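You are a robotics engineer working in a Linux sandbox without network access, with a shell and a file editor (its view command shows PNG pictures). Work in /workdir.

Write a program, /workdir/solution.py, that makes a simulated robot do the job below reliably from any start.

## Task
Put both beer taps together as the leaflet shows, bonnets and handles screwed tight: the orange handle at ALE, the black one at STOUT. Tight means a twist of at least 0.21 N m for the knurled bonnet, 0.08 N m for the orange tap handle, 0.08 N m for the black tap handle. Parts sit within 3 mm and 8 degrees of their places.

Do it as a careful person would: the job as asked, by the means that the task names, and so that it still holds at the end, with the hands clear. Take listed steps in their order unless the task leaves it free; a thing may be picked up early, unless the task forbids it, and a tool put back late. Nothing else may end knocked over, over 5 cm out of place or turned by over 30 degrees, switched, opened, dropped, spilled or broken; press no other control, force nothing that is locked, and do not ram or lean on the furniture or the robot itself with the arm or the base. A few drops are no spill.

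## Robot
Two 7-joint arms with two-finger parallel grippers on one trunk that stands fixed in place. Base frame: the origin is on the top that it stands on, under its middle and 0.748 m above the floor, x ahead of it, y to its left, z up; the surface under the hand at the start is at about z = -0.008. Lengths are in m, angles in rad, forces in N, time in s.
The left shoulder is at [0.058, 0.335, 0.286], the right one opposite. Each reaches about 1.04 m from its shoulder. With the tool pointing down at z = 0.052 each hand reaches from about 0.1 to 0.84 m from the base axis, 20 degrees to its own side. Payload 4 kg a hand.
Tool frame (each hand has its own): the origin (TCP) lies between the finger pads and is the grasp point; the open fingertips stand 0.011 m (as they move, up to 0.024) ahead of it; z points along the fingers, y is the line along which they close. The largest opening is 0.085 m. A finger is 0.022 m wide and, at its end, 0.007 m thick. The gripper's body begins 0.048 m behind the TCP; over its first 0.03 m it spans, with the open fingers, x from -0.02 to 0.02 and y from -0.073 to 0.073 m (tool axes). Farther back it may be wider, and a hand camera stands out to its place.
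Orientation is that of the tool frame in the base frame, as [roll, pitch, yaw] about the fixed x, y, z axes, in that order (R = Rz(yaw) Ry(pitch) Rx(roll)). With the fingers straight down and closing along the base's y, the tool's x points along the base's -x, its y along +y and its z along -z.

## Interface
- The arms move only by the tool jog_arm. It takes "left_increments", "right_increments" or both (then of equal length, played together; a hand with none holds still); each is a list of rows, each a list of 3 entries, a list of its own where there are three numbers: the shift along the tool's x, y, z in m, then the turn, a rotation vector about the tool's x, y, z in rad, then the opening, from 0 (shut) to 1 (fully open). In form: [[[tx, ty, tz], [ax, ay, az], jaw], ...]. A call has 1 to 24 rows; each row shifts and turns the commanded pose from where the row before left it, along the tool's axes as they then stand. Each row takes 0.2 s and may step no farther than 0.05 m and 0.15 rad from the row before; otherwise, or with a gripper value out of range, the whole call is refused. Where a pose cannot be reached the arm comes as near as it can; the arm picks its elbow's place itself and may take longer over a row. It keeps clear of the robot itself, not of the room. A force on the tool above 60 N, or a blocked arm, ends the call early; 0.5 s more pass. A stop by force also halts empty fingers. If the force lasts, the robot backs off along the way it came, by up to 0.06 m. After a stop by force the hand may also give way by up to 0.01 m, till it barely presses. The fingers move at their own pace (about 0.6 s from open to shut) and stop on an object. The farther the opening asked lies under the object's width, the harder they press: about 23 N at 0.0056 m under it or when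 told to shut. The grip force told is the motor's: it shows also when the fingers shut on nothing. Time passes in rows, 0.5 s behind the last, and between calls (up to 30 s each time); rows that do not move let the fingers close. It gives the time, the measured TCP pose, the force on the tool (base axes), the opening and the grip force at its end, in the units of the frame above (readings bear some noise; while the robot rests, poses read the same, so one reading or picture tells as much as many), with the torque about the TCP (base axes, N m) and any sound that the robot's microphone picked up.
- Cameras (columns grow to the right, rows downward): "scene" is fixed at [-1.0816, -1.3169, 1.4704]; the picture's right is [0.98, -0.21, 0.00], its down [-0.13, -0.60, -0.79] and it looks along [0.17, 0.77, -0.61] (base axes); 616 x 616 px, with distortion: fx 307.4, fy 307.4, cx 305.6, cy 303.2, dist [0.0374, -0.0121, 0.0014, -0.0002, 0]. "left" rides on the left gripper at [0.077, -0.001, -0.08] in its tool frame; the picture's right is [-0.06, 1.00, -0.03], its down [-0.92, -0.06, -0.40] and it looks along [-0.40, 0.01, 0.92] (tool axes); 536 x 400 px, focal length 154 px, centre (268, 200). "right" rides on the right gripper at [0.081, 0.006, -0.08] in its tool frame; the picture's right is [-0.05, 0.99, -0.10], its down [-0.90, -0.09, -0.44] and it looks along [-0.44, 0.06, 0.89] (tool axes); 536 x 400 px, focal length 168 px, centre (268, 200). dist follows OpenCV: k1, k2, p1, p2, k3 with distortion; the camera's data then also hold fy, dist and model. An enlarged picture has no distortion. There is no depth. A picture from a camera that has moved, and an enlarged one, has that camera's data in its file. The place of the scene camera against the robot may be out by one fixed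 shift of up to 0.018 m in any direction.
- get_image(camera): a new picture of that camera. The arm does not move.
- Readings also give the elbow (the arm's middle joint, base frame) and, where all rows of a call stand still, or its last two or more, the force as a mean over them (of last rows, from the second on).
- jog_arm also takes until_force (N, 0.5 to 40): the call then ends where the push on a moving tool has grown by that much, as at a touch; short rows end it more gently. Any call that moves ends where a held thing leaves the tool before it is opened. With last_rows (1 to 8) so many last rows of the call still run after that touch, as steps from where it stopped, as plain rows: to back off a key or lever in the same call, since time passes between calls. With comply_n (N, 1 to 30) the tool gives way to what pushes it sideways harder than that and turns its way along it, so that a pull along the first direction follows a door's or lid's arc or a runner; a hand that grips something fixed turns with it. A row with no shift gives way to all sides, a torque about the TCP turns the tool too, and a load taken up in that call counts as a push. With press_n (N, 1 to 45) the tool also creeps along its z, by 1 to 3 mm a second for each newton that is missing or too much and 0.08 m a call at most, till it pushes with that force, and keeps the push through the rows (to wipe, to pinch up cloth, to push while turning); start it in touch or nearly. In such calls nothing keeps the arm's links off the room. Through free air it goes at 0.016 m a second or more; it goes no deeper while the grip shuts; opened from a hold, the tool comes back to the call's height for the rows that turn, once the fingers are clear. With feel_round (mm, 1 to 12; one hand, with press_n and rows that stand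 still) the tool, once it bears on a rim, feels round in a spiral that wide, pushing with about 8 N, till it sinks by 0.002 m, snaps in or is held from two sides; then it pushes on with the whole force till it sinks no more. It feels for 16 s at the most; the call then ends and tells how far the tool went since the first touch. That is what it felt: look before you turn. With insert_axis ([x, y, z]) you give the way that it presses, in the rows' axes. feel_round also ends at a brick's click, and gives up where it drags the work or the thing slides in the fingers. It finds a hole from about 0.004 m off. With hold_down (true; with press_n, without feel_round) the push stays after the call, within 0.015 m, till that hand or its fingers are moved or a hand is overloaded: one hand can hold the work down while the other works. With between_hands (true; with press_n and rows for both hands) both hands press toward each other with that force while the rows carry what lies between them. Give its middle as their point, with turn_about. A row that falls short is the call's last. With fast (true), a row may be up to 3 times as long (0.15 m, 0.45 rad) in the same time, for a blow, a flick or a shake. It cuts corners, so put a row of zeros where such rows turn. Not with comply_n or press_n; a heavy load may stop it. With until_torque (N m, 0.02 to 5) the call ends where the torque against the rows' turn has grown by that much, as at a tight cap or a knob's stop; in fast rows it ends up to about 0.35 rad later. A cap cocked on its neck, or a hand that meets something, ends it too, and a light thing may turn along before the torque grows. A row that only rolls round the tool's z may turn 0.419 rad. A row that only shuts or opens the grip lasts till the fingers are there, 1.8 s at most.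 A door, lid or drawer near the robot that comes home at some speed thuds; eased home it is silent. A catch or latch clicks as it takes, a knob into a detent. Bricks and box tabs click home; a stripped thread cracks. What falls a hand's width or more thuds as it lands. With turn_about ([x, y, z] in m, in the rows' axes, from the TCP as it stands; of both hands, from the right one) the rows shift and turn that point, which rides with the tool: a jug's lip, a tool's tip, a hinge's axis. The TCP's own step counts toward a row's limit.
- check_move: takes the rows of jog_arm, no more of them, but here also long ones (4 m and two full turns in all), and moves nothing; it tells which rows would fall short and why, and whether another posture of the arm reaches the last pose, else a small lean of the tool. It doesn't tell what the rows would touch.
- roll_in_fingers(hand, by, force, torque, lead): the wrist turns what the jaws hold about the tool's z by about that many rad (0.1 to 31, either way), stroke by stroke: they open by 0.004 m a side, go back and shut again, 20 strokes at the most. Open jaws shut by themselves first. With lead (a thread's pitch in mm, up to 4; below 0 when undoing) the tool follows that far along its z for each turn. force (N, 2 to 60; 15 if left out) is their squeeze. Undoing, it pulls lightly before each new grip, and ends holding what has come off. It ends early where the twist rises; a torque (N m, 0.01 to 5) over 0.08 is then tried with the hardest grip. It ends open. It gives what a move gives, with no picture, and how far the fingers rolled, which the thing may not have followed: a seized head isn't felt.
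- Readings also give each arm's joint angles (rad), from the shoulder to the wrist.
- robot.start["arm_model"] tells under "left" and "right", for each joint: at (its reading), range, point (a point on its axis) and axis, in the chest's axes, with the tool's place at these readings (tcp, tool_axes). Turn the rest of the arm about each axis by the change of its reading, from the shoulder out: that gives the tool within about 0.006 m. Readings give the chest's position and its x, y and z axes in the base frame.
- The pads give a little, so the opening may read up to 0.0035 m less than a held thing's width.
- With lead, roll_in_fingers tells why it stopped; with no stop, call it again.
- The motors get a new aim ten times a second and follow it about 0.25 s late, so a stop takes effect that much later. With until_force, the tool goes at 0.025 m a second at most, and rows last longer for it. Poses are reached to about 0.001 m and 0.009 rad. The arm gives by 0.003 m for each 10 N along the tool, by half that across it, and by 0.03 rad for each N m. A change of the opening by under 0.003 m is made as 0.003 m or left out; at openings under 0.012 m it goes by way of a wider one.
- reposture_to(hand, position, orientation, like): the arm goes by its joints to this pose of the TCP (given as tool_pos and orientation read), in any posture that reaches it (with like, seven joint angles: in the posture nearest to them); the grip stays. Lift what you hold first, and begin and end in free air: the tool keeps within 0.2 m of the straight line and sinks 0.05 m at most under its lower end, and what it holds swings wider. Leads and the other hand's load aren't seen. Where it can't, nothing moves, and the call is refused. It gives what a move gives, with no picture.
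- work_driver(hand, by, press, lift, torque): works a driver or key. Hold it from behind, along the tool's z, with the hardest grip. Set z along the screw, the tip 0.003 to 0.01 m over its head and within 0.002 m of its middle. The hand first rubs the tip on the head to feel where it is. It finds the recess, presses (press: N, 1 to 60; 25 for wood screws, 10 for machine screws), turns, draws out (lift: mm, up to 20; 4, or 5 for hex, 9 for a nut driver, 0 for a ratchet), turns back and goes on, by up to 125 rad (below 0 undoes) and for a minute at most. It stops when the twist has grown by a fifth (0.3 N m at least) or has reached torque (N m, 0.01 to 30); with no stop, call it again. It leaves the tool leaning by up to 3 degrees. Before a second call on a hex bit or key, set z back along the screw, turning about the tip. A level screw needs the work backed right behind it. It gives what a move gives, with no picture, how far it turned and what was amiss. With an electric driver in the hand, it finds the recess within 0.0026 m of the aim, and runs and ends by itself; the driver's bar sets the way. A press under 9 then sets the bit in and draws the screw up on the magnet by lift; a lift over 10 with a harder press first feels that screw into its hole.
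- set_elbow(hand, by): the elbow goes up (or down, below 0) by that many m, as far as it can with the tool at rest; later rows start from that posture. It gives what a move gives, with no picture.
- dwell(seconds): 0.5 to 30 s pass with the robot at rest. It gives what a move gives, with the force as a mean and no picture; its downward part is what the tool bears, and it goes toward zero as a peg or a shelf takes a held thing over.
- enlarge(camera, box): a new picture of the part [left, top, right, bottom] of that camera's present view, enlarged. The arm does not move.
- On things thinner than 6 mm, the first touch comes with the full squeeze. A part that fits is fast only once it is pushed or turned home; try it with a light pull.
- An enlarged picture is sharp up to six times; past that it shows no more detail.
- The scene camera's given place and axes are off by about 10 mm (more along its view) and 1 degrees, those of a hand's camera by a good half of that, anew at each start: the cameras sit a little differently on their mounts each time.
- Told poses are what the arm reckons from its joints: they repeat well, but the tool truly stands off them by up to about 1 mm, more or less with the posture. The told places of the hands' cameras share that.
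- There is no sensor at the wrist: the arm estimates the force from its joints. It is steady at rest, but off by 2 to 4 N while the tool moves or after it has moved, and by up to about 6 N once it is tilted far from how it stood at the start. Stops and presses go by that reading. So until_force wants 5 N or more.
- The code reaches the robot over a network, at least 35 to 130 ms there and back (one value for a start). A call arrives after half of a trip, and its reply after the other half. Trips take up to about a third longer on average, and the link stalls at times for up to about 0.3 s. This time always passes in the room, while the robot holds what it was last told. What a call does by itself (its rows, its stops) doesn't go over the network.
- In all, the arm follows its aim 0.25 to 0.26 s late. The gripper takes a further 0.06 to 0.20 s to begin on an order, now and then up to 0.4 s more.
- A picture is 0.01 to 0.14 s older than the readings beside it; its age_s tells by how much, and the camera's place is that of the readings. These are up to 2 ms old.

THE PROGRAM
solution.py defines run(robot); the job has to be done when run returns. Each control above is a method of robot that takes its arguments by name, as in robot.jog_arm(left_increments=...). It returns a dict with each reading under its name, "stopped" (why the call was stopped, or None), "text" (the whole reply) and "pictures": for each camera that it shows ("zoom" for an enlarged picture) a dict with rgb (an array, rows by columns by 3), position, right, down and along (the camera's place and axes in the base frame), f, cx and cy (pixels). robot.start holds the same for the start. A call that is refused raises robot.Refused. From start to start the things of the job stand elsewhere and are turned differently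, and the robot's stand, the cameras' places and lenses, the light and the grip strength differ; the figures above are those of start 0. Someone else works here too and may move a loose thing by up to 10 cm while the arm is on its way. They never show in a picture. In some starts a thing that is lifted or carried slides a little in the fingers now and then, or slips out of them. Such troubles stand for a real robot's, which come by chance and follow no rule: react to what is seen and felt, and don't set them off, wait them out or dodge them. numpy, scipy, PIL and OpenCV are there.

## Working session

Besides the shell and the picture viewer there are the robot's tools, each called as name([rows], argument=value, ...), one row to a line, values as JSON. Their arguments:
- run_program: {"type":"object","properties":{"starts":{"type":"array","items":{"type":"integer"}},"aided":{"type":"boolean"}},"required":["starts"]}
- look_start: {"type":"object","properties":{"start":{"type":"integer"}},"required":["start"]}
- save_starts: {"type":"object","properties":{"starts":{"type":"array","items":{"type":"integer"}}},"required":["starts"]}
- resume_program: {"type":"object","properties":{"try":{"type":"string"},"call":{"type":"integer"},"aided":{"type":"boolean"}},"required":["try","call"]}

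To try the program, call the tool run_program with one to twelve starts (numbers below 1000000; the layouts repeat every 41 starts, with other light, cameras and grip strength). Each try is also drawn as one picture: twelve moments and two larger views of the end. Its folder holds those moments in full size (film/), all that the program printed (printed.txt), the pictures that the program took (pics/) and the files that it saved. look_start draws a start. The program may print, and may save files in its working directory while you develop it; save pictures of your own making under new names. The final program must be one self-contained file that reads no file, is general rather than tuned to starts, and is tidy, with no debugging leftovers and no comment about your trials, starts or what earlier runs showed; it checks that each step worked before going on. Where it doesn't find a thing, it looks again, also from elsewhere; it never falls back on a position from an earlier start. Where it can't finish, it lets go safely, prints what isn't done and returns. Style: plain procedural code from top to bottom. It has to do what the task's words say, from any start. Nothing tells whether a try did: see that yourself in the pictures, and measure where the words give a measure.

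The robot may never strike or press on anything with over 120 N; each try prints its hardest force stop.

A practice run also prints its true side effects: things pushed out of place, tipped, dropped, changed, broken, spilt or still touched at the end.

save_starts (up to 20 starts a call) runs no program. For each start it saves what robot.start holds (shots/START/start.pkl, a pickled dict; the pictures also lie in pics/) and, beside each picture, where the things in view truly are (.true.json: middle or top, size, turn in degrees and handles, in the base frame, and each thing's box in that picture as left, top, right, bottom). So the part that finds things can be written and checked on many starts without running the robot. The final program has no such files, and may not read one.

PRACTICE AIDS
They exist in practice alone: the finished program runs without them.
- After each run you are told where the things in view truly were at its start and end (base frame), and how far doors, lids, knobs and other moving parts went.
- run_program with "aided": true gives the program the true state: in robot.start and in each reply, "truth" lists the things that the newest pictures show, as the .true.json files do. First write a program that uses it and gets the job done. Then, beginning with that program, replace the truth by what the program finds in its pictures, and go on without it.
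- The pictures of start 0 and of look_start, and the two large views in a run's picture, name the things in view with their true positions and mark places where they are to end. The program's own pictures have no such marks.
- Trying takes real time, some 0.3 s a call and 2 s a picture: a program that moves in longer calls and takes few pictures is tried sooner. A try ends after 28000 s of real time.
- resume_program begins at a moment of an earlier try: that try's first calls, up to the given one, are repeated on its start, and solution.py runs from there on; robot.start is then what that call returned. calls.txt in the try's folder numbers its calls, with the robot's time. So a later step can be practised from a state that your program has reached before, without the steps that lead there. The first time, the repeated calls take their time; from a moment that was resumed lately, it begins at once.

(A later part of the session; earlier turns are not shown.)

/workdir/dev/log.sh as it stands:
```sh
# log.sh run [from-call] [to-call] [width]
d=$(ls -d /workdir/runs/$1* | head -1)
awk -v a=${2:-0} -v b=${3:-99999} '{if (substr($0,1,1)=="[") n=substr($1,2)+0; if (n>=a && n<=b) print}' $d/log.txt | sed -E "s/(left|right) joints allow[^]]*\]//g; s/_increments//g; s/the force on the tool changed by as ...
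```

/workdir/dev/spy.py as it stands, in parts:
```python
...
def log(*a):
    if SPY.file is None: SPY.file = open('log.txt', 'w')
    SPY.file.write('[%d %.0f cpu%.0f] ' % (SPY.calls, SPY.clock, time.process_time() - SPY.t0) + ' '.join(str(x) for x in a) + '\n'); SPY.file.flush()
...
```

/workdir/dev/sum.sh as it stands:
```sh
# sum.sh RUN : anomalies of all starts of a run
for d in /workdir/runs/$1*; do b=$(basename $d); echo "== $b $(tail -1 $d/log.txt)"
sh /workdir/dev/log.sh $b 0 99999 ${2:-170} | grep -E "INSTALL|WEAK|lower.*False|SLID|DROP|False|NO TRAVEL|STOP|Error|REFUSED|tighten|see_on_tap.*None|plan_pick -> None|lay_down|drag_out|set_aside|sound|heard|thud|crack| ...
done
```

run_program(starts=[338,368,357,358,367,409,379,347,348,360,336,330])

```text
start 338: the program ran to its end; ended at 1236 s after 603 calls; force stops 0; side effects: none; picture: runs/055_start338/film.png
truly, at the start (base frame, m): tap lever middle [0.303, 0.174, 0.034], turned 98.0 degrees; bearing washer middle [0.247, 0.176, 0.026], turned -71.0 degrees; brass collar middle [0.382, 0.274, 0.004], turned -47.0 degrees; tap lever middle [0.257, -0.319, 0.034], turned -100.0 degrees; brass collar middle [0.317, -0.256, 0.004], turned -175.0 degrees; knurled bonnet middle [0.157, 0.238, 0.008], turned -121.0 degrees; orange tap handle middle [0.253, -0.38, 0.028], turned 113.0 degrees; knurled bonnet middle [0.234, -0.215, 0.008], turned 177.0 degrees; black tap handle middle [0.32, 0.113, 0.065], turned -177.0 degrees; tap leaflet middle [0.553, 0.004, 0.13], turned -92.0 degrees; drying board middle [0.281, 0.129, 0.014], turned -82.0 degrees; drying board middle [0.223, -0.357, 0.014], turned -98.0 degrees
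truly, at the end (base frame, m): brass collar middle [0.254, -0.015, 0.096], turned -84.0 degrees; tap lever middle [0.242, -0.123, 0.087], turned -100.0 degrees; bearing washer middle [0.242, -0.123, 0.086], turned 98.0 degrees; brass collar middle [0.242, -0.123, 0.096], turned -171.0 degrees; knurled bonnet middle [0.242, -0.123, 0.084], turned 130.0 degrees; orange tap handle middle [0.254, -0.015, 0.151], turned -46.0 degrees; knurled bonnet middle [0.254, -0.015, 0.084], turned 108.0 degrees; black tap handle middle [0.242, -0.123, 0.151], turned -104.0 degrees; drying board middle [0.281, 0.129, 0.014], turned -82.0 degrees; tap leaflet middle [0.553, 0.004, 0.13], turned -92.0 degrees
ALE is put together.
  The bonnet is tight: it bore 0.30 N m.
  The orange handle is tight: it bore 0.14 N m.
STOUT is put together.
  The bonnet is tight: it bore 0.31 N m.
  The black handle is tight: it bore 0.26 N m.

start 368: the program ran to its end; ended at 1307 s after 634 calls; force stops 0; side effects: none; picture: runs/055_start368/film.png
truly, at the start (base frame, m): tap lever middle [0.281, 0.311, 0.028], turned -87.0 degrees; bearing washer middle [0.219, 0.317, 0.02], turned -100.0 degrees; brass collar middle [0.455, 0.117, -0.005], turned 117.0 degrees; tap lever middle [0.347, -0.226, 0.028], turned 88.0 degrees; bearing washer middle [0.286, -0.214, 0.02], turned 103.0 degrees; brass collar middle [0.433, -0.276, -0.005], turned 55.0 degrees; knurled bonnet middle [0.242, 0.224, 0.018], turned -106.0 degrees; orange tap handle middle [0.326, -0.307, 0.063], turned 38.0 degrees; knurled bonnet middle [0.25, -0.148, -0.001], turned 51.0 degrees; black tap handle middle [0.354, 0.172, 0.003], turned 84.0 degrees; drying board middle [0.254, 0.263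, 0.006], turned -85.0 degrees; drying board middle [0.315, -0.272, 0.006], turned -92.0 degrees; tap leaflet middle [0.633, 0.057, 0.131], turned -80.0 degrees
truly, at the end (base frame, m): brass collar middle [0.334, 0.042, 0.097], turned 107.0 degrees; tap lever middle [0.334, 0.042, 0.087], turned 85.0 degrees; bearing washer middle [0.335, 0.042, 0.086], turned 126.0 degrees; brass collar middle [0.332, -0.077, 0.097], turned 96.0 degrees; knurled bonnet middle [0.332, -0.077, 0.083], turned 132.0 degrees; orange tap handle middle [0.334, 0.042, 0.157], turned -34.0 degrees; knurled bonnet middle [0.334, 0.042, 0.083], turned -4.0 degrees; black tap handle middle [0.332, -0.077, 0.157], turned 11.0 degrees; drying board middle [0.315, -0.272, 0.006], turned -92.0 degrees
The lever has slipped out of the right hand.
ALE is put together.
  The bonnet is tight: it bore 0.37 N m.
  The orange handle is tight: it bore 0.19 N m.
STOUT is put together.
  The bonnet is tight: it bore 0.36 N m.
  The black handle is tight: it bore 0.13 N m.

start 357: the program ran to its end; ended at 1399 s after 680 calls; force stops 0; side effects: none; picture: runs/055_start357/film.png
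truly, at the start (base frame, m): tap lever middle [0.332, 0.24, 0.03], turned 85.0 degrees; bearing washer middle [0.277, 0.252, 0.022], turned -111.0 degrees; brass collar middle [0.39, 0.196, 0.0], turned -14.0 degrees; tap lever middle [0.345, -0.187, 0.03], turned 95.0 degrees; bearing washer middle [0.289, -0.183, 0.022], turned 115.0 degrees; brass collar middle [0.291, -0.358, 0.0], turned 85.0 degrees; knurled bonnet middle [0.175, 0.258, 0.003], turned -154.0 degrees; orange tap handle middle [0.349, -0.232, 0.023], turned -65.0 degrees; knurled bonnet middle [0.266, -0.122, 0.006], turned -57.0 degrees; black tap handle middle [0.356, 0.215, 0.023], turned -116.0 degrees; tap leaflet middle [0.573, -0.144, 0.131], turned -90.0 degrees; drying board middle [0.321, -0.232, 0.009], turned -85.0 degrees; drying board middle [0.3, 0.198, 0.009], turned -95.0 degrees
truly, at the end (base frame, m): brass collar middle [0.294, -0.065, 0.092], turned -55.0 degrees; tap lever middle [0.295, 0.044, 0.083], turned 86.0 degrees; bearing washer middle [0.295, 0.044, 0.082], turned 133.0 degrees; brass collar middle [0.295, 0.044, 0.092], turned 137.0 degrees; knurled bonnet middle [0.294, -0.065, 0.079], turned 75.0 degrees; orange tap handle middle [0.295, 0.044, 0.147], turned -128.0 degrees; knurled bonnet middle [0.295, 0.044, 0.079], turned -147.0 degrees; black tap handle middle [0.294, -0.065, 0.147], turned 171.0 degrees; drying board middle [0.321, -0.232, 0.009], turned -85.0 degrees; tap leaflet middle [0.573, -0.144, 0.131], turned -90.0 degrees
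ALE is put together.
  The bonnet is tight: it bore 0.29 N m.
  The orange handle is tight: it bore 0.18 N m.
STOUT is put together.
  The bonnet is tight: it bore 0.27 N m.
  The black handle is tight: it bore 0.14 N m.

start 358: the program ran to its end; ended at 1256 s after 572 calls; force stops 0; side effects: none; picture: runs/055_start358/film.png
truly, at the start (base frame, m): brass collar middle [0.259, 0.007, 0.006], turned -128.0 degrees; tap lever middle [0.254, -0.216, 0.033], turned 86.0 degrees; orange tap handle middle [0.417, -0.306, 0.008], turned 2.0 degrees; knurled bonnet middle [0.246, -0.14, 0.007], turned -67.0 degrees; black tap handle middle [0.287, 0.128, 0.019], turned -147.0 degrees; tap leaflet middle [0.607, 0.051, 0.133], turned -94.0 degrees; drying board middle [0.221, -0.26, 0.011], turned -94.0 degrees; drying board middle [0.253, 0.258, 0.011], turned -84.0 degrees
truly, at the end (base frame, m): brass collar middle [0.29, -0.078, 0.101], turned -121.0 degrees; tap lever middle [0.291, 0.04, 0.091], turned 85.0 degrees; bearing washer middle [0.291, 0.04, 0.09], turned -68.0 degrees; brass collar middle [0.291, 0.04, 0.101], turned 67.0 degrees; knurled bonnet middle [0.291, 0.04, 0.088], turned 11.0 degrees; orange tap handle middle [0.291, 0.04, 0.161], turned 66.0 degrees; knurled bonnet middle [0.289, -0.078, 0.088], turned -90.0 degrees; black tap handle middle [0.289, -0.078, 0.161], turned -10.0 degrees; drying board middle [0.221, -0.26, 0.011], turned -94.0 degrees
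ALE is put together.
  The bonnet is tight: it bore 0.30 N m.
  The orange handle is tight: it bore 0.16 N m.
STOUT is put together.
  The bonnet is tight: it bore 0.31 N m.
  The black handle is tight: it bore 0.15 N m.

start 367: the program ran to its end; ended at 1138 s after 579 calls; force stops 0; side effects: none; picture: runs/055_start367/film.png
truly, at the start (base frame, m): tap lever middle [0.24, 0.03, 0.029], turned -171.0 degrees; bearing washer middle [0.239, -0.029, 0.02], turned 24.0 degrees; brass collar middle [0.647, -0.064, -0.003], turned 129.0 degrees; tap lever middle [0.74, 0.094, 0.029], turned -148.0 degrees; bearing washer middle [0.763, 0.04, 0.02], turned -163.0 degrees; brass collar middle [0.166, 0.131, -0.003], turned 106.0 degrees; knurled bonnet middle [0.277, 0.021, 0.018], turned -141.0 degrees; orange tap handle middle [0.129, -0.06, 0.004], turned -127.0 degrees; knurled bonnet middle [0.289, 0.085, 0.001], turned 48.0 degrees; black tap handle middle [0.701, -0.095, 0.004], turned -63.0 degrees; tap leaflet middle [0.462, -0.282, 0.128], turned -178.0 degrees; drying board middle [0.288, 0.008, 0.007], turned 9.0 degrees
truly, at the end (base frame, m): brass collar middle [0.447, 0.028, 0.093], turned 154.0 degrees; tap lever middle [0.447, 0.028, 0.084], turned 179.0 degrees; bearing washer middle [0.448, 0.028, 0.082], turned 175.0 degrees; brass collar middle [0.56, 0.034, 0.093], turned 59.0 degrees; knurled bonnet middle [0.56, 0.034, 0.08], turned 24.0 degrees; orange tap handle middle [0.56, 0.034, 0.15], turned 38.0 degrees; knurled bonnet middle [0.447, 0.028, 0.08], turned -117.0 degrees; black tap handle middle [0.447, 0.028, 0.15], turned 174.0 degrees; drying board middle [0.288, 0.008, 0.007], turned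 9.0 degrees
ALE is put together.
  The bonnet is tight: it bore 0.26 N m.
  The orange handle is tight: it bore 0.16 N m.
STOUT is put together.
  The bonnet is tight: it bore 0.36 N m.
  The black handle is tight: it bore 0.14 N m.

start 409: the program ran to its end; ended at 1386 s after 703 calls; force stops 0; side effects: none; picture: runs/055_start409/film.png
truly, at the start (base frame, m): tap lever middle [0.281, 0.311, 0.028], turned -87.0 degrees; bearing washer middle [0.219, 0.317, 0.02], turned -100.0 degrees; brass collar middle [0.455, 0.117, -0.005], turned 117.0 degrees; tap lever middle [0.347, -0.226, 0.028], turned 88.0 degrees; bearing washer middle [0.286, -0.214, 0.02], turned 103.0 degrees; brass collar middle [0.433, -0.276, -0.005], turned 55.0 degrees; knurled bonnet middle [0.242, 0.224, 0.018], turned -106.0 degrees; orange tap handle middle [0.326, -0.307, 0.063], turned 38.0 degrees; knurled bonnet middle [0.25, -0.148, -0.001], turned 51.0 degrees; black tap handle middle [0.354, 0.172, 0.003], turned 84.0 degrees; tap leaflet middle [0.633, 0.057, 0.131], turned -80.0 degrees; drying board middle [0.315, -0.272, 0.006], turned -92.0 degrees; drying board middle [0.254, 0.263, 0.006], turned -85.0 degrees
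truly, at the end (base frame, m): brass collar middle [0.332, -0.077, 0.097], turned 87.0 degrees; tap lever middle [0.334, 0.042, 0.087], turned 85.0 degrees; bearing washer middle [0.335, 0.042, 0.086], turned 123.0 degrees; brass collar middle [0.334, 0.042, 0.097], turned 91.0 degrees; knurled bonnet middle [0.332, -0.077, 0.083], turned 139.0 degrees; orange tap handle middle [0.334, 0.042, 0.157], turned -140.0 degrees; knurled bonnet middle [0.334, 0.042, 0.083], turned -5.0 degrees; black tap handle middle [0.332, -0.077, 0.157], turned 109.0 degrees; drying board middle [0.315, -0.272, 0.006], turned -92.0 degrees
The orange handle has slipped out of the right hand.
The black handle has slipped out of the left hand.
The black handle has slipped out of the left hand.
ALE is put together.
  The bonnet is tight: it bore 0.31 N m.
  The orange handle is tight: it bore 0.16 N m.
STOUT is put together.
  The bonnet is tight: it bore 0.29 N m.
  The black handle is tight: it bore 0.27 N m.

start 379: the program ran to its end; ended at 1238 s after 593 calls; force stops 0; side effects: none; picture: runs/055_start379/film.png
truly, at the start (base frame, m): tap lever middle [0.303, 0.174, 0.034], turned 98.0 degrees; bearing washer middle [0.247, 0.176, 0.026], turned -71.0 degrees; brass collar middle [0.382, 0.274, 0.004], turned -47.0 degrees; tap lever middle [0.257, -0.319, 0.034], turned -100.0 degrees; bearing washer middle [0.203, -0.302, 0.026], turned 88.0 degrees; brass collar middle [0.317, -0.256, 0.004], turned -175.0 degrees; knurled bonnet middle [0.157, 0.238, 0.008], turned -121.0 degrees; orange tap handle middle [0.253, -0.38, 0.028], turned 113.0 degrees; knurled bonnet middle [0.234, -0.215, 0.008], turned 177.0 degrees; black tap handle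 middle [0.32, 0.113, 0.065], turned -177.0 degrees; tap leaflet middle [0.553, 0.004, 0.13], turned -92.0 degrees; drying board middle [0.281, 0.129, 0.014], turned -82.0 degrees; drying board middle [0.223, -0.357, 0.014], turned -98.0 degrees
truly, at the end (base frame, m): brass collar middle [0.242, -0.123, 0.096], turned -96.0 degrees; tap lever middle [0.242, -0.123, 0.087], turned -100.0 degrees; bearing washer middle [0.242, -0.122, 0.086], turned 102.0 degrees; brass collar middle [0.254, -0.015, 0.096], turned -160.0 degrees; knurled bonnet middle [0.242, -0.123, 0.084], turned 133.0 degrees; orange tap handle middle [0.254, -0.015, 0.151], turned -60.0 degrees; knurled bonnet middle [0.254, -0.015, 0.084], turned 111.0 degrees; black tap handle middle [0.242, -0.123, 0.151], turned -106.0 degrees; drying board middle [0.281, 0.129, 0.014], turned -82.0 degrees; tap leaflet middle [0.553, 0.004, 0.13], turned -92.0 degrees
ALE is put together.
  The bonnet is tight: it bore 0.26 N m.
  The orange handle is tight: it bore 0.17 N m.
STOUT is put together.
  The bonnet is tight: it bore 0.28 N m.
  The black handle is tight: it bore 0.16 N m.

start 347: the program ran to its end; ended at 1254 s after 611 calls; force stops 0; side effects: none; picture: runs/055_start347/film.png
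truly, at the start (base frame, m): tap lever middle [0.313, 0.191, 0.025], turned -94.0 degrees; bearing washer middle [0.258, 0.203, 0.017], turned -91.0 degrees; brass collar middle [0.373, -0.186, -0.005], turned 140.0 degrees; tap lever middle [0.246, -0.252, 0.025], turned 93.0 degrees; brass collar middle [0.274, -0.431, -0.005], turned 100.0 degrees; knurled bonnet middle [0.18, 0.248, -0.002], turned -145.0 degrees; orange tap handle middle [0.215, -0.295, 0.018], turned -47.0 degrees; knurled bonnet middle [0.31, -0.175, 0.003], turned 117.0 degrees; black tap handle middle [0.314, 0.145, 0.018], turned 77.0 degrees; tap leaflet middle [0.581, -0.056, 0.134], turned -67.0 degrees; drying board middle [0.283, 0.151, 0.004], turned -93.0 degrees; drying board middle [0.221, -0.298, 0.004], turned -87.0 degrees
truly, at the end (base frame, m): brass collar middle [0.294, -0.025, 0.086], turned 179.0 degrees; tap lever middle [0.306, -0.131, 0.077], turned 92.0 degrees; bearing washer middle [0.294, -0.024, 0.076], turned 124.0 degrees; brass collar middle [0.306, -0.131, 0.086], turned 179.0 degrees; knurled bonnet middle [0.294, -0.025, 0.074], turned 136.0 degrees; orange tap handle middle [0.294, -0.025, 0.14], turned -86.0 degrees; knurled bonnet middle [0.306, -0.131, 0.074], turned 100.0 degrees; black tap handle middle [0.306, -0.131, 0.14], turned -174.0 degrees; drying board middle [0.283, 0.151, 0.004], turned -93.0 degrees
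ALE is put together.
  The bonnet is tight: it bore 0.27 N m.
  The orange handle is tight: it bore 0.13 N m.
STOUT is put together.
  The bonnet is tight: it bore 0.26 N m.
  The black handle is tight: it bore 0.15 N m.

start 348: the program ran to its end; ended at 1232 s after 626 calls; force stops 0; side effects: none; picture: runs/055_start348/film.png
truly, at the start (base frame, m): tap lever middle [0.433, 0.239, 0.033], turned 75.0 degrees; bearing washer middle [0.378, 0.264, 0.025], turned 87.0 degrees; brass collar middle [0.406, 0.052, 0.004], turned -33.0 degrees; tap lever middle [0.407, -0.277, 0.033], turned 65.0 degrees; bearing washer middle [0.357, -0.243, 0.025], turned -112.0 degrees; brass collar middle [0.199, -0.104, 0.001], turned -112.0 degrees; knurled bonnet middle [0.232, 0.277, 0.005], turned -166.0 degrees; orange tap handle middle [0.348, -0.294, 0.026], turned 13.0 degrees; knurled bonnet middle [0.207, -0.207, 0.005], turned -176.0 degrees; black tap handle middle [0.329, 0.182, 0.025], turned 73.0 degrees; tap leaflet middle [0.629, -0.137, 0.128], turned -92.0 degrees; drying board middle [0.361, -0.305, 0.011], turned -115.0 degrees; drying board middle [0.393, 0.203, 0.011], turned -105.0 degrees
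truly, at the end (base frame, m): brass collar middle [0.321, -0.082, 0.099], turned -72.0 degrees; tap lever middle [0.324, 0.034, 0.09], turned 85.0 degrees; bearing washer middle [0.321, -0.082, 0.088], turned -92.0 degrees; brass collar middle [0.324, 0.034, 0.099], turned -84.0 degrees; knurled bonnet middle [0.321, -0.082, 0.086], turned 14.0 degrees; orange tap handle middle [0.324, 0.034, 0.158], turned -145.0 degrees; knurled bonnet middle [0.324, 0.034, 0.086], turned 66.0 degrees; black tap handle middle [0.321, -0.082, 0.158], turned 131.0 degrees; drying board middle [0.361, -0.305, 0.011], turned -115.0 degrees; tap leaflet middle [0.629, -0.137, 0.128], turned -92.0 degrees
ALE is put together.
  The bonnet is tight: it bore 0.40 N m.
  The orange handle is tight: it bore 0.14 N m.
STOUT is put together.
  The bonnet is tight: it bore 0.27 N m.
  The black handle is tight: it bore 0.16 N m.

start 360: the program ran to its end; ended at 1249 s after 588 calls; force stops 0; side effects: none; picture: runs/055_start360/film.png
truly, at the start (base frame, m): tap lever middle [0.254, 0.203, 0.032], turned 93.0 degrees; bearing washer middle [0.194, 0.214, 0.023], turned 101.0 degrees; brass collar middle [0.235, 0.27, -0.001], turned -3.0 degrees; tap lever middle [0.31, -0.279, 0.032], turned -92.0 degrees; bearing washer middle [0.25, -0.265, 0.023], turned -90.0 degrees; brass collar middle [0.325, -0.107, -0.001], turned -100.0 degrees; knurled bonnet middle [0.214, 0.127, 0.021], turned -110.0 degrees; orange tap handle middle [0.36, -0.369, 0.015], turned 41.0 degrees; black tap handle middle [0.237, 0.056, 0.021], turned -46.0 degrees; tap leaflet middle [0.544, -0.036, 0.127], turned -93.0 degrees; drying board middle [0.222, 0.158, 0.009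], turned -92.0 degrees; drying board middle [0.277, -0.322, 0.009], turned -94.0 degrees
truly, at the end (base frame, m): brass collar middle [0.207, -0.141, 0.099], turned -34.0 degrees; tap lever middle [0.212, -0.024, 0.089], turned -96.0 degrees; bearing washer middle [0.207, -0.141, 0.088], turned -93.0 degrees; orange tap handle middle [0.212, -0.024, 0.158], turned 32.0 degrees; knurled bonnet middle [0.207, -0.141, 0.085], turned -154.0 degrees; black tap handle middle [0.207, -0.141, 0.158], turned 55.0 degrees; drying board middle [0.223, 0.158, 0.009], turned -92.0 degrees
ALE is put together.
  The bonnet is tight: it bore 0.29 N m.
  The orange handle is tight: it bore 0.15 N m.
STOUT is put together.
  The bonnet is tight: it bore 0.28 N m.
  The black handle is tight: it bore 0.16 N m.

start 336: the program ran to its end; ended at 1333 s after 662 calls; force stops 0; side effects: none; picture: runs/055_start336/film.png
truly, at the start (base frame, m): tap lever middle [0.283, 0.372, 0.035], turned 89.0 degrees; bearing washer middle [0.225, 0.383, 0.027], turned 86.0 degrees; brass collar middle [0.468, 0.314, 0.004], turned -114.0 degrees; tap lever middle [0.225, -0.115, 0.035], turned -84.0 degrees; bearing washer middle [0.166, -0.118, 0.027], turned 112.0 degrees; brass collar middle [0.401, -0.222, 0.004], turned 77.0 degrees; knurled bonnet middle [0.228, 0.328, 0.025], turned -115.0 degrees; orange tap handle middle [0.288, -0.208, 0.022], turned 42.0 degrees; knurled bonnet middle [0.101, -0.157, 0.007], turned -68.0 degrees; black tap handle middle [0.324, 0.194, 0.014], turned 130.0 degrees; tap leaflet middle [0.586, 0.115, 0.13], turned -100.0 degrees; drying board middle [0.253, 0.328, 0.014], turned -91.0 degrees; drying board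 middle [0.205, -0.164, 0.014], turned -78.0 degrees
truly, at the end (base frame, m): brass collar middle [0.32, 0.003, 0.1], turned -176.0 degrees; tap lever middle [0.333, 0.116, 0.091], turned -100.0 degrees; bearing washer middle [0.334, 0.116, 0.089], turned 154.0 degrees; brass collar middle [0.333, 0.116, 0.1], turned 103.0 degrees; knurled bonnet middle [0.32, 0.003, 0.087], turned 148.0 degrees; orange tap handle middle [0.333, 0.116, 0.157], turned -47.0 degrees; knurled bonnet middle [0.333, 0.116, 0.087], turned 42.0 degrees; black tap handle middle [0.319, 0.003, 0.157], turned -121.0 degrees; drying board middle [0.205, -0.164, 0.014], turned -78.0 degrees
ALE is put together.
  The bonnet is tight: it bore 0.25 N m.
  The orange handle is tight: it bore 0.21 N m.
STOUT is put together.
  The bonnet is tight: it bore 0.26 N m.
  The black handle is tight: it bore 0.12 N m.

start 330: the program ran to its end; ended at 1209 s after 573 calls; force stops 0; side effects: none; picture: runs/055_start330/film.png
truly, at the start (base frame, m): tap lever middle [0.267, 0.329, 0.034], turned 99.0 degrees; bearing washer middle [0.205, 0.33, 0.025], turned -92.0 degrees; brass collar middle [0.338, 0.19, 0.002], turned -140.0 degrees; tap lever middle [0.405, -0.241, 0.034], turned 69.0 degrees; bearing washer middle [0.351, -0.21, 0.025], turned 66.0 degrees; knurled bonnet middle [0.232, 0.242, 0.023], turned 35.0 degrees; orange tap handle middle [0.328, -0.377, 0.018], turned -62.0 degrees; knurled bonnet middle [0.175, -0.278, 0.005], turned -141.0 degrees; black tap handle middle [0.416, 0.15, 0.009], turned 126.0 degrees; tap leaflet middle [0.606, -0.128, 0.136], turned -101.0 degrees; drying board middle [0.36, -0.273, 0.012], turned -110.0 degrees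; drying board middle [0.243, 0.279, 0.012], turned -81.0 degrees
truly, at the end (base frame, m): brass collar middle [0.289, -0.081, 0.102], turned 156.0 degrees; tap lever middle [0.3, 0.037, 0.092], turned 81.0 degrees; bearing washer middle [0.3, 0.036, 0.09], turned 97.0 degrees; brass collar middle [0.3, 0.037, 0.102], turned 105.0 degrees; knurled bonnet middle [0.299, 0.037, 0.088], turned 151.0 degrees; orange tap handle middle [0.3, 0.036, 0.161], turned -60.0 degrees; knurled bonnet middle [0.289, -0.081, 0.088], turned 7.0 degrees; black tap handle middle [0.289, -0.08, 0.161], turned -137.0 degrees; drying board middle [0.36, -0.273, 0.012], turned -110.0 degrees; tap leaflet middle [0.606, -0.128, 0.136], turned -101.0 degrees
ALE is put together.
  The bonnet is tight: it bore 0.39 N m.
  The orange handle is tight: it bore 0.17 N m.
STOUT is put together.
  The bonnet is tight: it bore 0.39 N m.
  The black handle is tight: it bore 0.19 N m.
```

```bash
cd /workdir; sh dev/sum.sh 055 170 2>&1 | head -120
```

```text
== 055_start330 [573 1209 cpu96] CHECKPOINT 573 end
  #INSTALL ALE
[272 416] > STOP twist start_thread stopped in row 21 (right hand): the torque grew by the amount asked
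 [.14 .12 .42 .39] grip 32 [.16 .15 .22 .42 .39] grip 31 [.17 .19] grip 31 [.19 .21] grip 32
== 055_start336 [662 1333 cpu135] CHECKPOINT 662 end
 [.13 .22 .02 .23 .25 .19 .15 .02 .17 .28 .2 .1 .08] grip 26 [.22 .14 .06 .13 .26 .2 .28] grip 25 [.12 .21 .22] grip 26 [.12 .22] grip 26
== 055_start338 [603 1236 cpu123] CHECKPOINT 603 end
  #INSTALL ALE
[395 732] > lower left ALE -> False 
[404 742] > lower left ALE -> False 
[411 750] > lower left ALE -> False 
  #INSTALL ALE
[492 864] fit line_up lever moved [ 0. -0.2 0. ] score 0.30 seen 0.38 WEAK
[498 873] > lower left ALE -> False 
  #INSTALL STOUT
[563 1061] fit line_up lever moved [0.5 0.2 0. ] score 0.31 seen 0.38 WEAK
[569 1071] > STOP twist start_thread stopped in row 3 (left hand): the torque grew by the amount asked
[584 1099] > STOP twist start_thread stopped in row 16 (left hand): the torque grew by the amount asked
 [.34 .23 .12 .21 .24 .3] grip 44 [.24 .39 .31] grip 44 [.07 .1 .14 .21] grip 43 [.26 .37] grip 44
== 055_start347 [611 1254 cpu106] CHECKPOINT 611 end
  #INSTALL ALE
[285 427] > STOP twist start_thread stopped in row 10 (right hand): the torque grew by the amount asked
  #INSTALL STOUT
[435 763] fit line_up bonnet moved [-2.9 0.7 0.8] score 0.08 seen 0.07 WEAK
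  #INSTALL ALE
[514 899] > STOP twist start_thread stopped in row 6 (right hand): the torque grew by the amount asked
 [.25 .27 .22 .17 .11 .17 .31] grip 30 [.2 .02 .21 .33 .26] grip 29 [.1 .13 .15] grip 30 [.1 .15 .16] grip 30
== 055_start348 [626 1232 cpu111] CHECKPOINT 626 end
  #INSTALL ALE
[287 420] > STOP twist start_thread stopped in row 4 (left hand): the torque grew by the amount asked
  #INSTALL STOUT
[324 525] > grasp -> False 
[348 540] > inspect right <bonnet p [233.4 277.4 4.9] z [-0. 0. 1.] score 0.75 seen 4.9> -> False 
[387 620] > STOP twist start_thread stopped in row 5 (right hand): the torque grew by the amount asked
 [.4 .4] grip 38 [.14 .48 -.02 .16 .16 .27] grip 38 [.14 .14] grip 39 [.16 .18] grip 39
== 055_start357 [680 1399 cpu192] CHECKPOINT 680 end
  #INSTALL ALE
[256 387] > STOP twist start_thread stopped in row 22 (left hand): the torque grew by the amount asked
  #INSTALL ALE
[511 928] > fit_load -> <orange handle p [296.5 43. 191.6] z [-0.007 0.002 1. ] score 0.58 seen 0.9> moved [-1.2 0.4 3.2] turn 0 SLID
[536 982] > STOP twist start_thread stopped in row 19 (left hand): the torque grew by the amount asked
  #INSTALL STOUT
[642 1240] > STOP twist start_thread stopped in row 20 (right hand): the torque grew by the amount asked
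 [.11 .34 .19 .23 .13 .03 .24 .29] grip 29 [.22 .02 .27 .29] grip 29 [.11 .1 .11 .18 .24] grip 29 [.12 .15 .14] grip 29
== 055_start358 [572 1256 cpu145] CHECKPOINT 572 end
  #INSTALL ALE
[254 375] > STOP twist start_thread stopped in row 5 (right hand): the torque grew by the amount asked
  #INSTALL STOUT
[325 546] > STOP twist start_thread stopped in row 13 (left hand): the torque grew by the amount asked
  #INSTALL ALE
[456 824] fit line_up lever moved [-0.9 -0.5 -0. ] score 0.33 seen 0.26 WEAK
 [.3 .21 .14 .21 .15 .54] grip 33 [.39 .31] grip 32 [.16 .18] grip 33 [.15 .12 .24] grip 33
== 055_start360 [588 1249 cpu125] CHECKPOINT 588 end
  #INSTALL ALE
[473 895] > STOP twist start_thread stopped in row 13 (left hand): the torque grew by the amount asked
[491 931] > STOP twist start_thread stopped in row 23 (left hand): the torque grew by the amount asked
  #INSTALL STOUT
[570 1149] > STOP twist start_thread stopped in row 5 (left hand): the torque grew by the amount asked
 [.43 .29] grip 26 [.33 .28] grip 27 [.15 .19] grip 28 [.16 .19] grip 27
== 055_start367 [579 1138 cpu97] CHECKPOINT 579 end
  #INSTALL STOUT
[318 515] > STOP twist start_thread stopped in row 7 (left hand): the torque grew by the amount asked
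  #INSTALL ALE
[472 809] > STOP twist start_thread stopped in row 10 (right hand): the torque grew by the amount asked
  #INSTALL STOUT
[562 1042] > STOP twist start_thread stopped in row 3 (left hand): the torque grew by the amount asked
 [.26 .1 .32] grip 27 [.16 .06 .22 .36 .15 .16 .07 .38] grip 26 [.23 .16] grip 28 [.15 .14] grip 27
== 055_start368 [634 1307 cpu141] CHECKPOINT 634 end
  #INSTALL STOUT
[152 223] > STOP move pick stopped in row 8 (right hand): the held thing left the tool
  #INSTALL ALE
[315 473] > STOP twist start_thread stopped in row 6 (left hand): the torque grew by the amount asked
  #INSTALL STOUT
[395 674] > STOP twist start_thread stopped in row 15 (right hand): the torque grew by the amount asked
  #INSTALL STOUT
[589 1126] > lower right STOUT -> False 
 [.48 .37] grip 42 [.02 .36 .57] grip 42 [.19 .26] grip 42 [.13 .21] grip 42
== 055_start379 [593 1238 cpu109] CHECKPOINT 593 end
  #INSTALL ALE
[284 428] > STOP twist start_thread stopped in row 14 (left hand): the torque grew by the amount asked
  #INSTALL STOUT
[426 793] > lower left STOUT -> False 
  #INSTALL ALE
[505 923] > STOP twist start_thread stopped in row 4 (left hand): the torque grew by the amount asked
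  #INSTALL STOUT
[546 1070] > lower left STOUT -> False 
 [.26 .15 .14 .22 .35] grip 34 [.28 .16 .17 .15 .3] grip 34 [.09 .09 .17 .22] grip 33 [.07 .16 .21] grip 34
== 055_start409 [703 1386 cpu168] CHECKPOINT 703 end
  #INSTALL ALE
[284 435] > STOP twist start_thread stopped in row 4 (left hand): the torque grew by the amount asked
  #INSTALL ALE
[457 794] > fit_load -> <orange handle p [ 325.3 -307.8 101.1] z [-0.012 -0.006 1. ] score 0.67 seen 0.9> moved [-1.2 -0. 18.7] turn 1 SLID
[459 799] > STOP travel travel stopped in row 15 (right hand): the held thing left the tool
[459 799] > line_up right ALE [0. 0. 0.] -> False (<orange handle p [-1.9 -0. 67. ] z [-0.008 0.004 -1. ] score 0.58 seen 1.0>, rise -12.7)
[471 810] > see_on_tap right ALE orange handle -> None None
  #INSTALL STOUT
[577 1085] > STOP move pick stopped in row 8 (left hand): the held thing left the tool
[611 1127] > STOP move pick stopped in row 6 (left hand): the held thing left the tool
 [.14 .13 .44 .31] grip 34 [.04 .29 .35] grip 34 [.19 .16] grip 34 [.27 .28] grip 34
```

View /workdir/runs/055_start409/film.png

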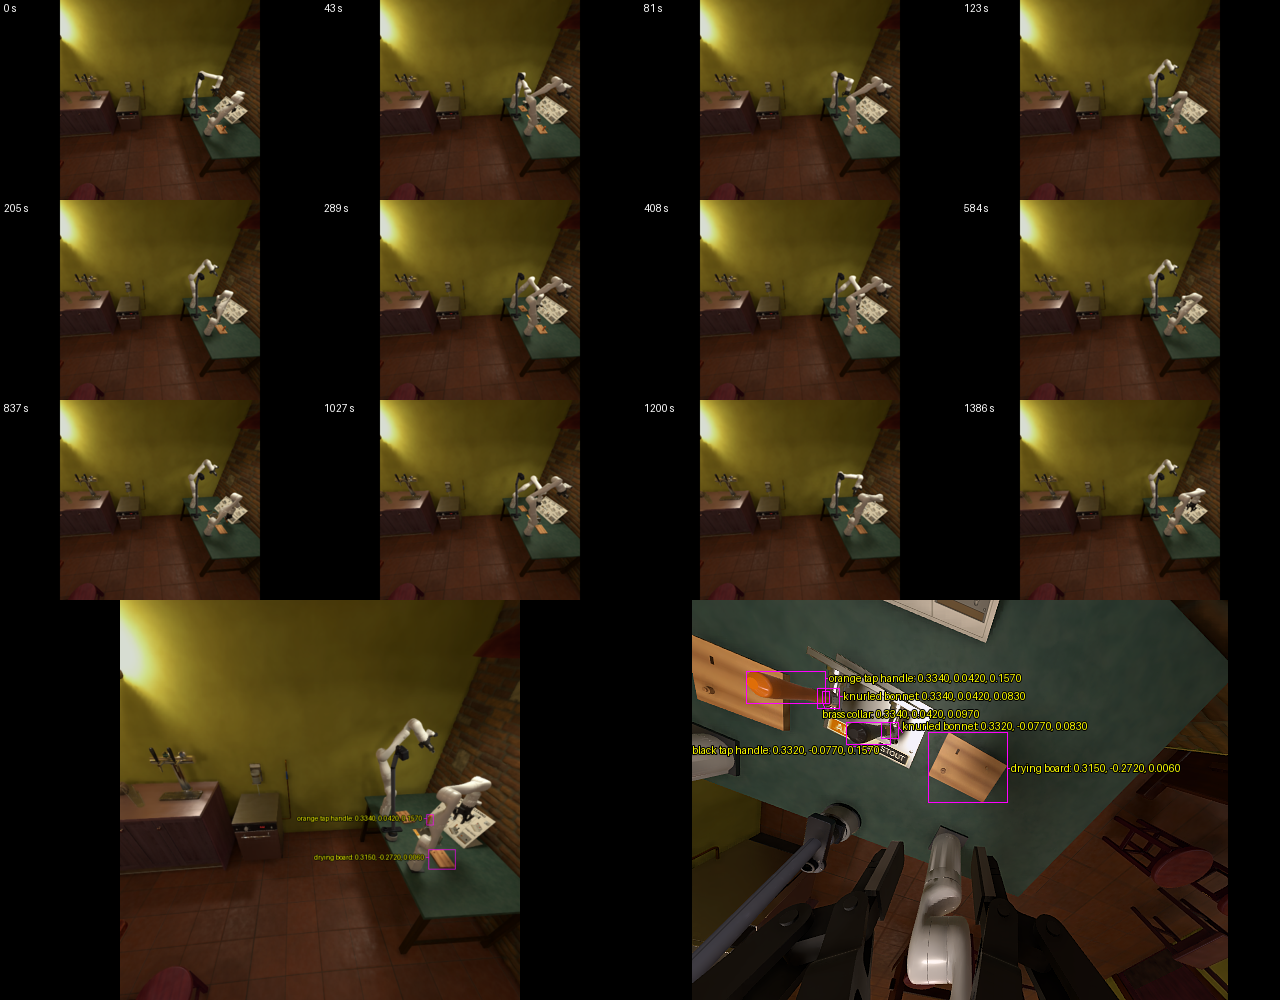

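```bash
cd /workdir && python3 - <<'E'
import glob,re
for f in sorted(glob.glob('runs/*/log.txt')):
    n=int(f.split('/')[1][:3])
    if n<27 or n in (29,43): continue
    L=open(f).read().split('\n');out=[]
    for l in L:
        m=re.search(r'fit_load.*<(\w+).*score ([\d.]+).*moved \[(.*?)\] turn (\d+)',l)
        if m:
            v=[float(x) for x in m[3].split()];d=sum(x*x for x in v)**.5
            if d>3.5: out.append('%s slid %s %.0f t%s'%(l.split()[0][1:],m[1],d,m[4]))
        if 'STOP' in l and 'left the tool' in l: out.append('%s DROP %s'%(l.split()[0][1:],l.split()[6]))
    if out: print(f.split('/')[1],' | '.join(out))
E
```

```text
027_start39 241 DROP pick
028_start162 121 DROP travel | 258 DROP pick
039_start11 264 slid bonnet 4 t0 | 328 DROP pick
039_start12 150 DROP pick | 289 DROP pick
039_start13 264 DROP travel | 873 slid bonnet 6 t1
039_start15 116 DROP pick
039_start5 522 slid orange 4 t3
039_start6 249 DROP pick | 576 slid black 4 t3
040_start21 126 DROP travel | 220 DROP travel | 335 DROP pick
040_start27 117 DROP pick
041_start21 122 DROP pick
041_start31 120 DROP travel
041_start34 510 slid orange 6 t4 | 582 slid black 5 t20
041_start37 261 DROP travel
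042_start50 155 slid lever 22 t0 | 249 DROP travel
042_start76 270 slid bonnet 4 t1
055_start368 152 DROP pick
055_start409 457 slid orange 19 t1 | 459 DROP travel | 577 DROP pick | 611 DROP pick
```

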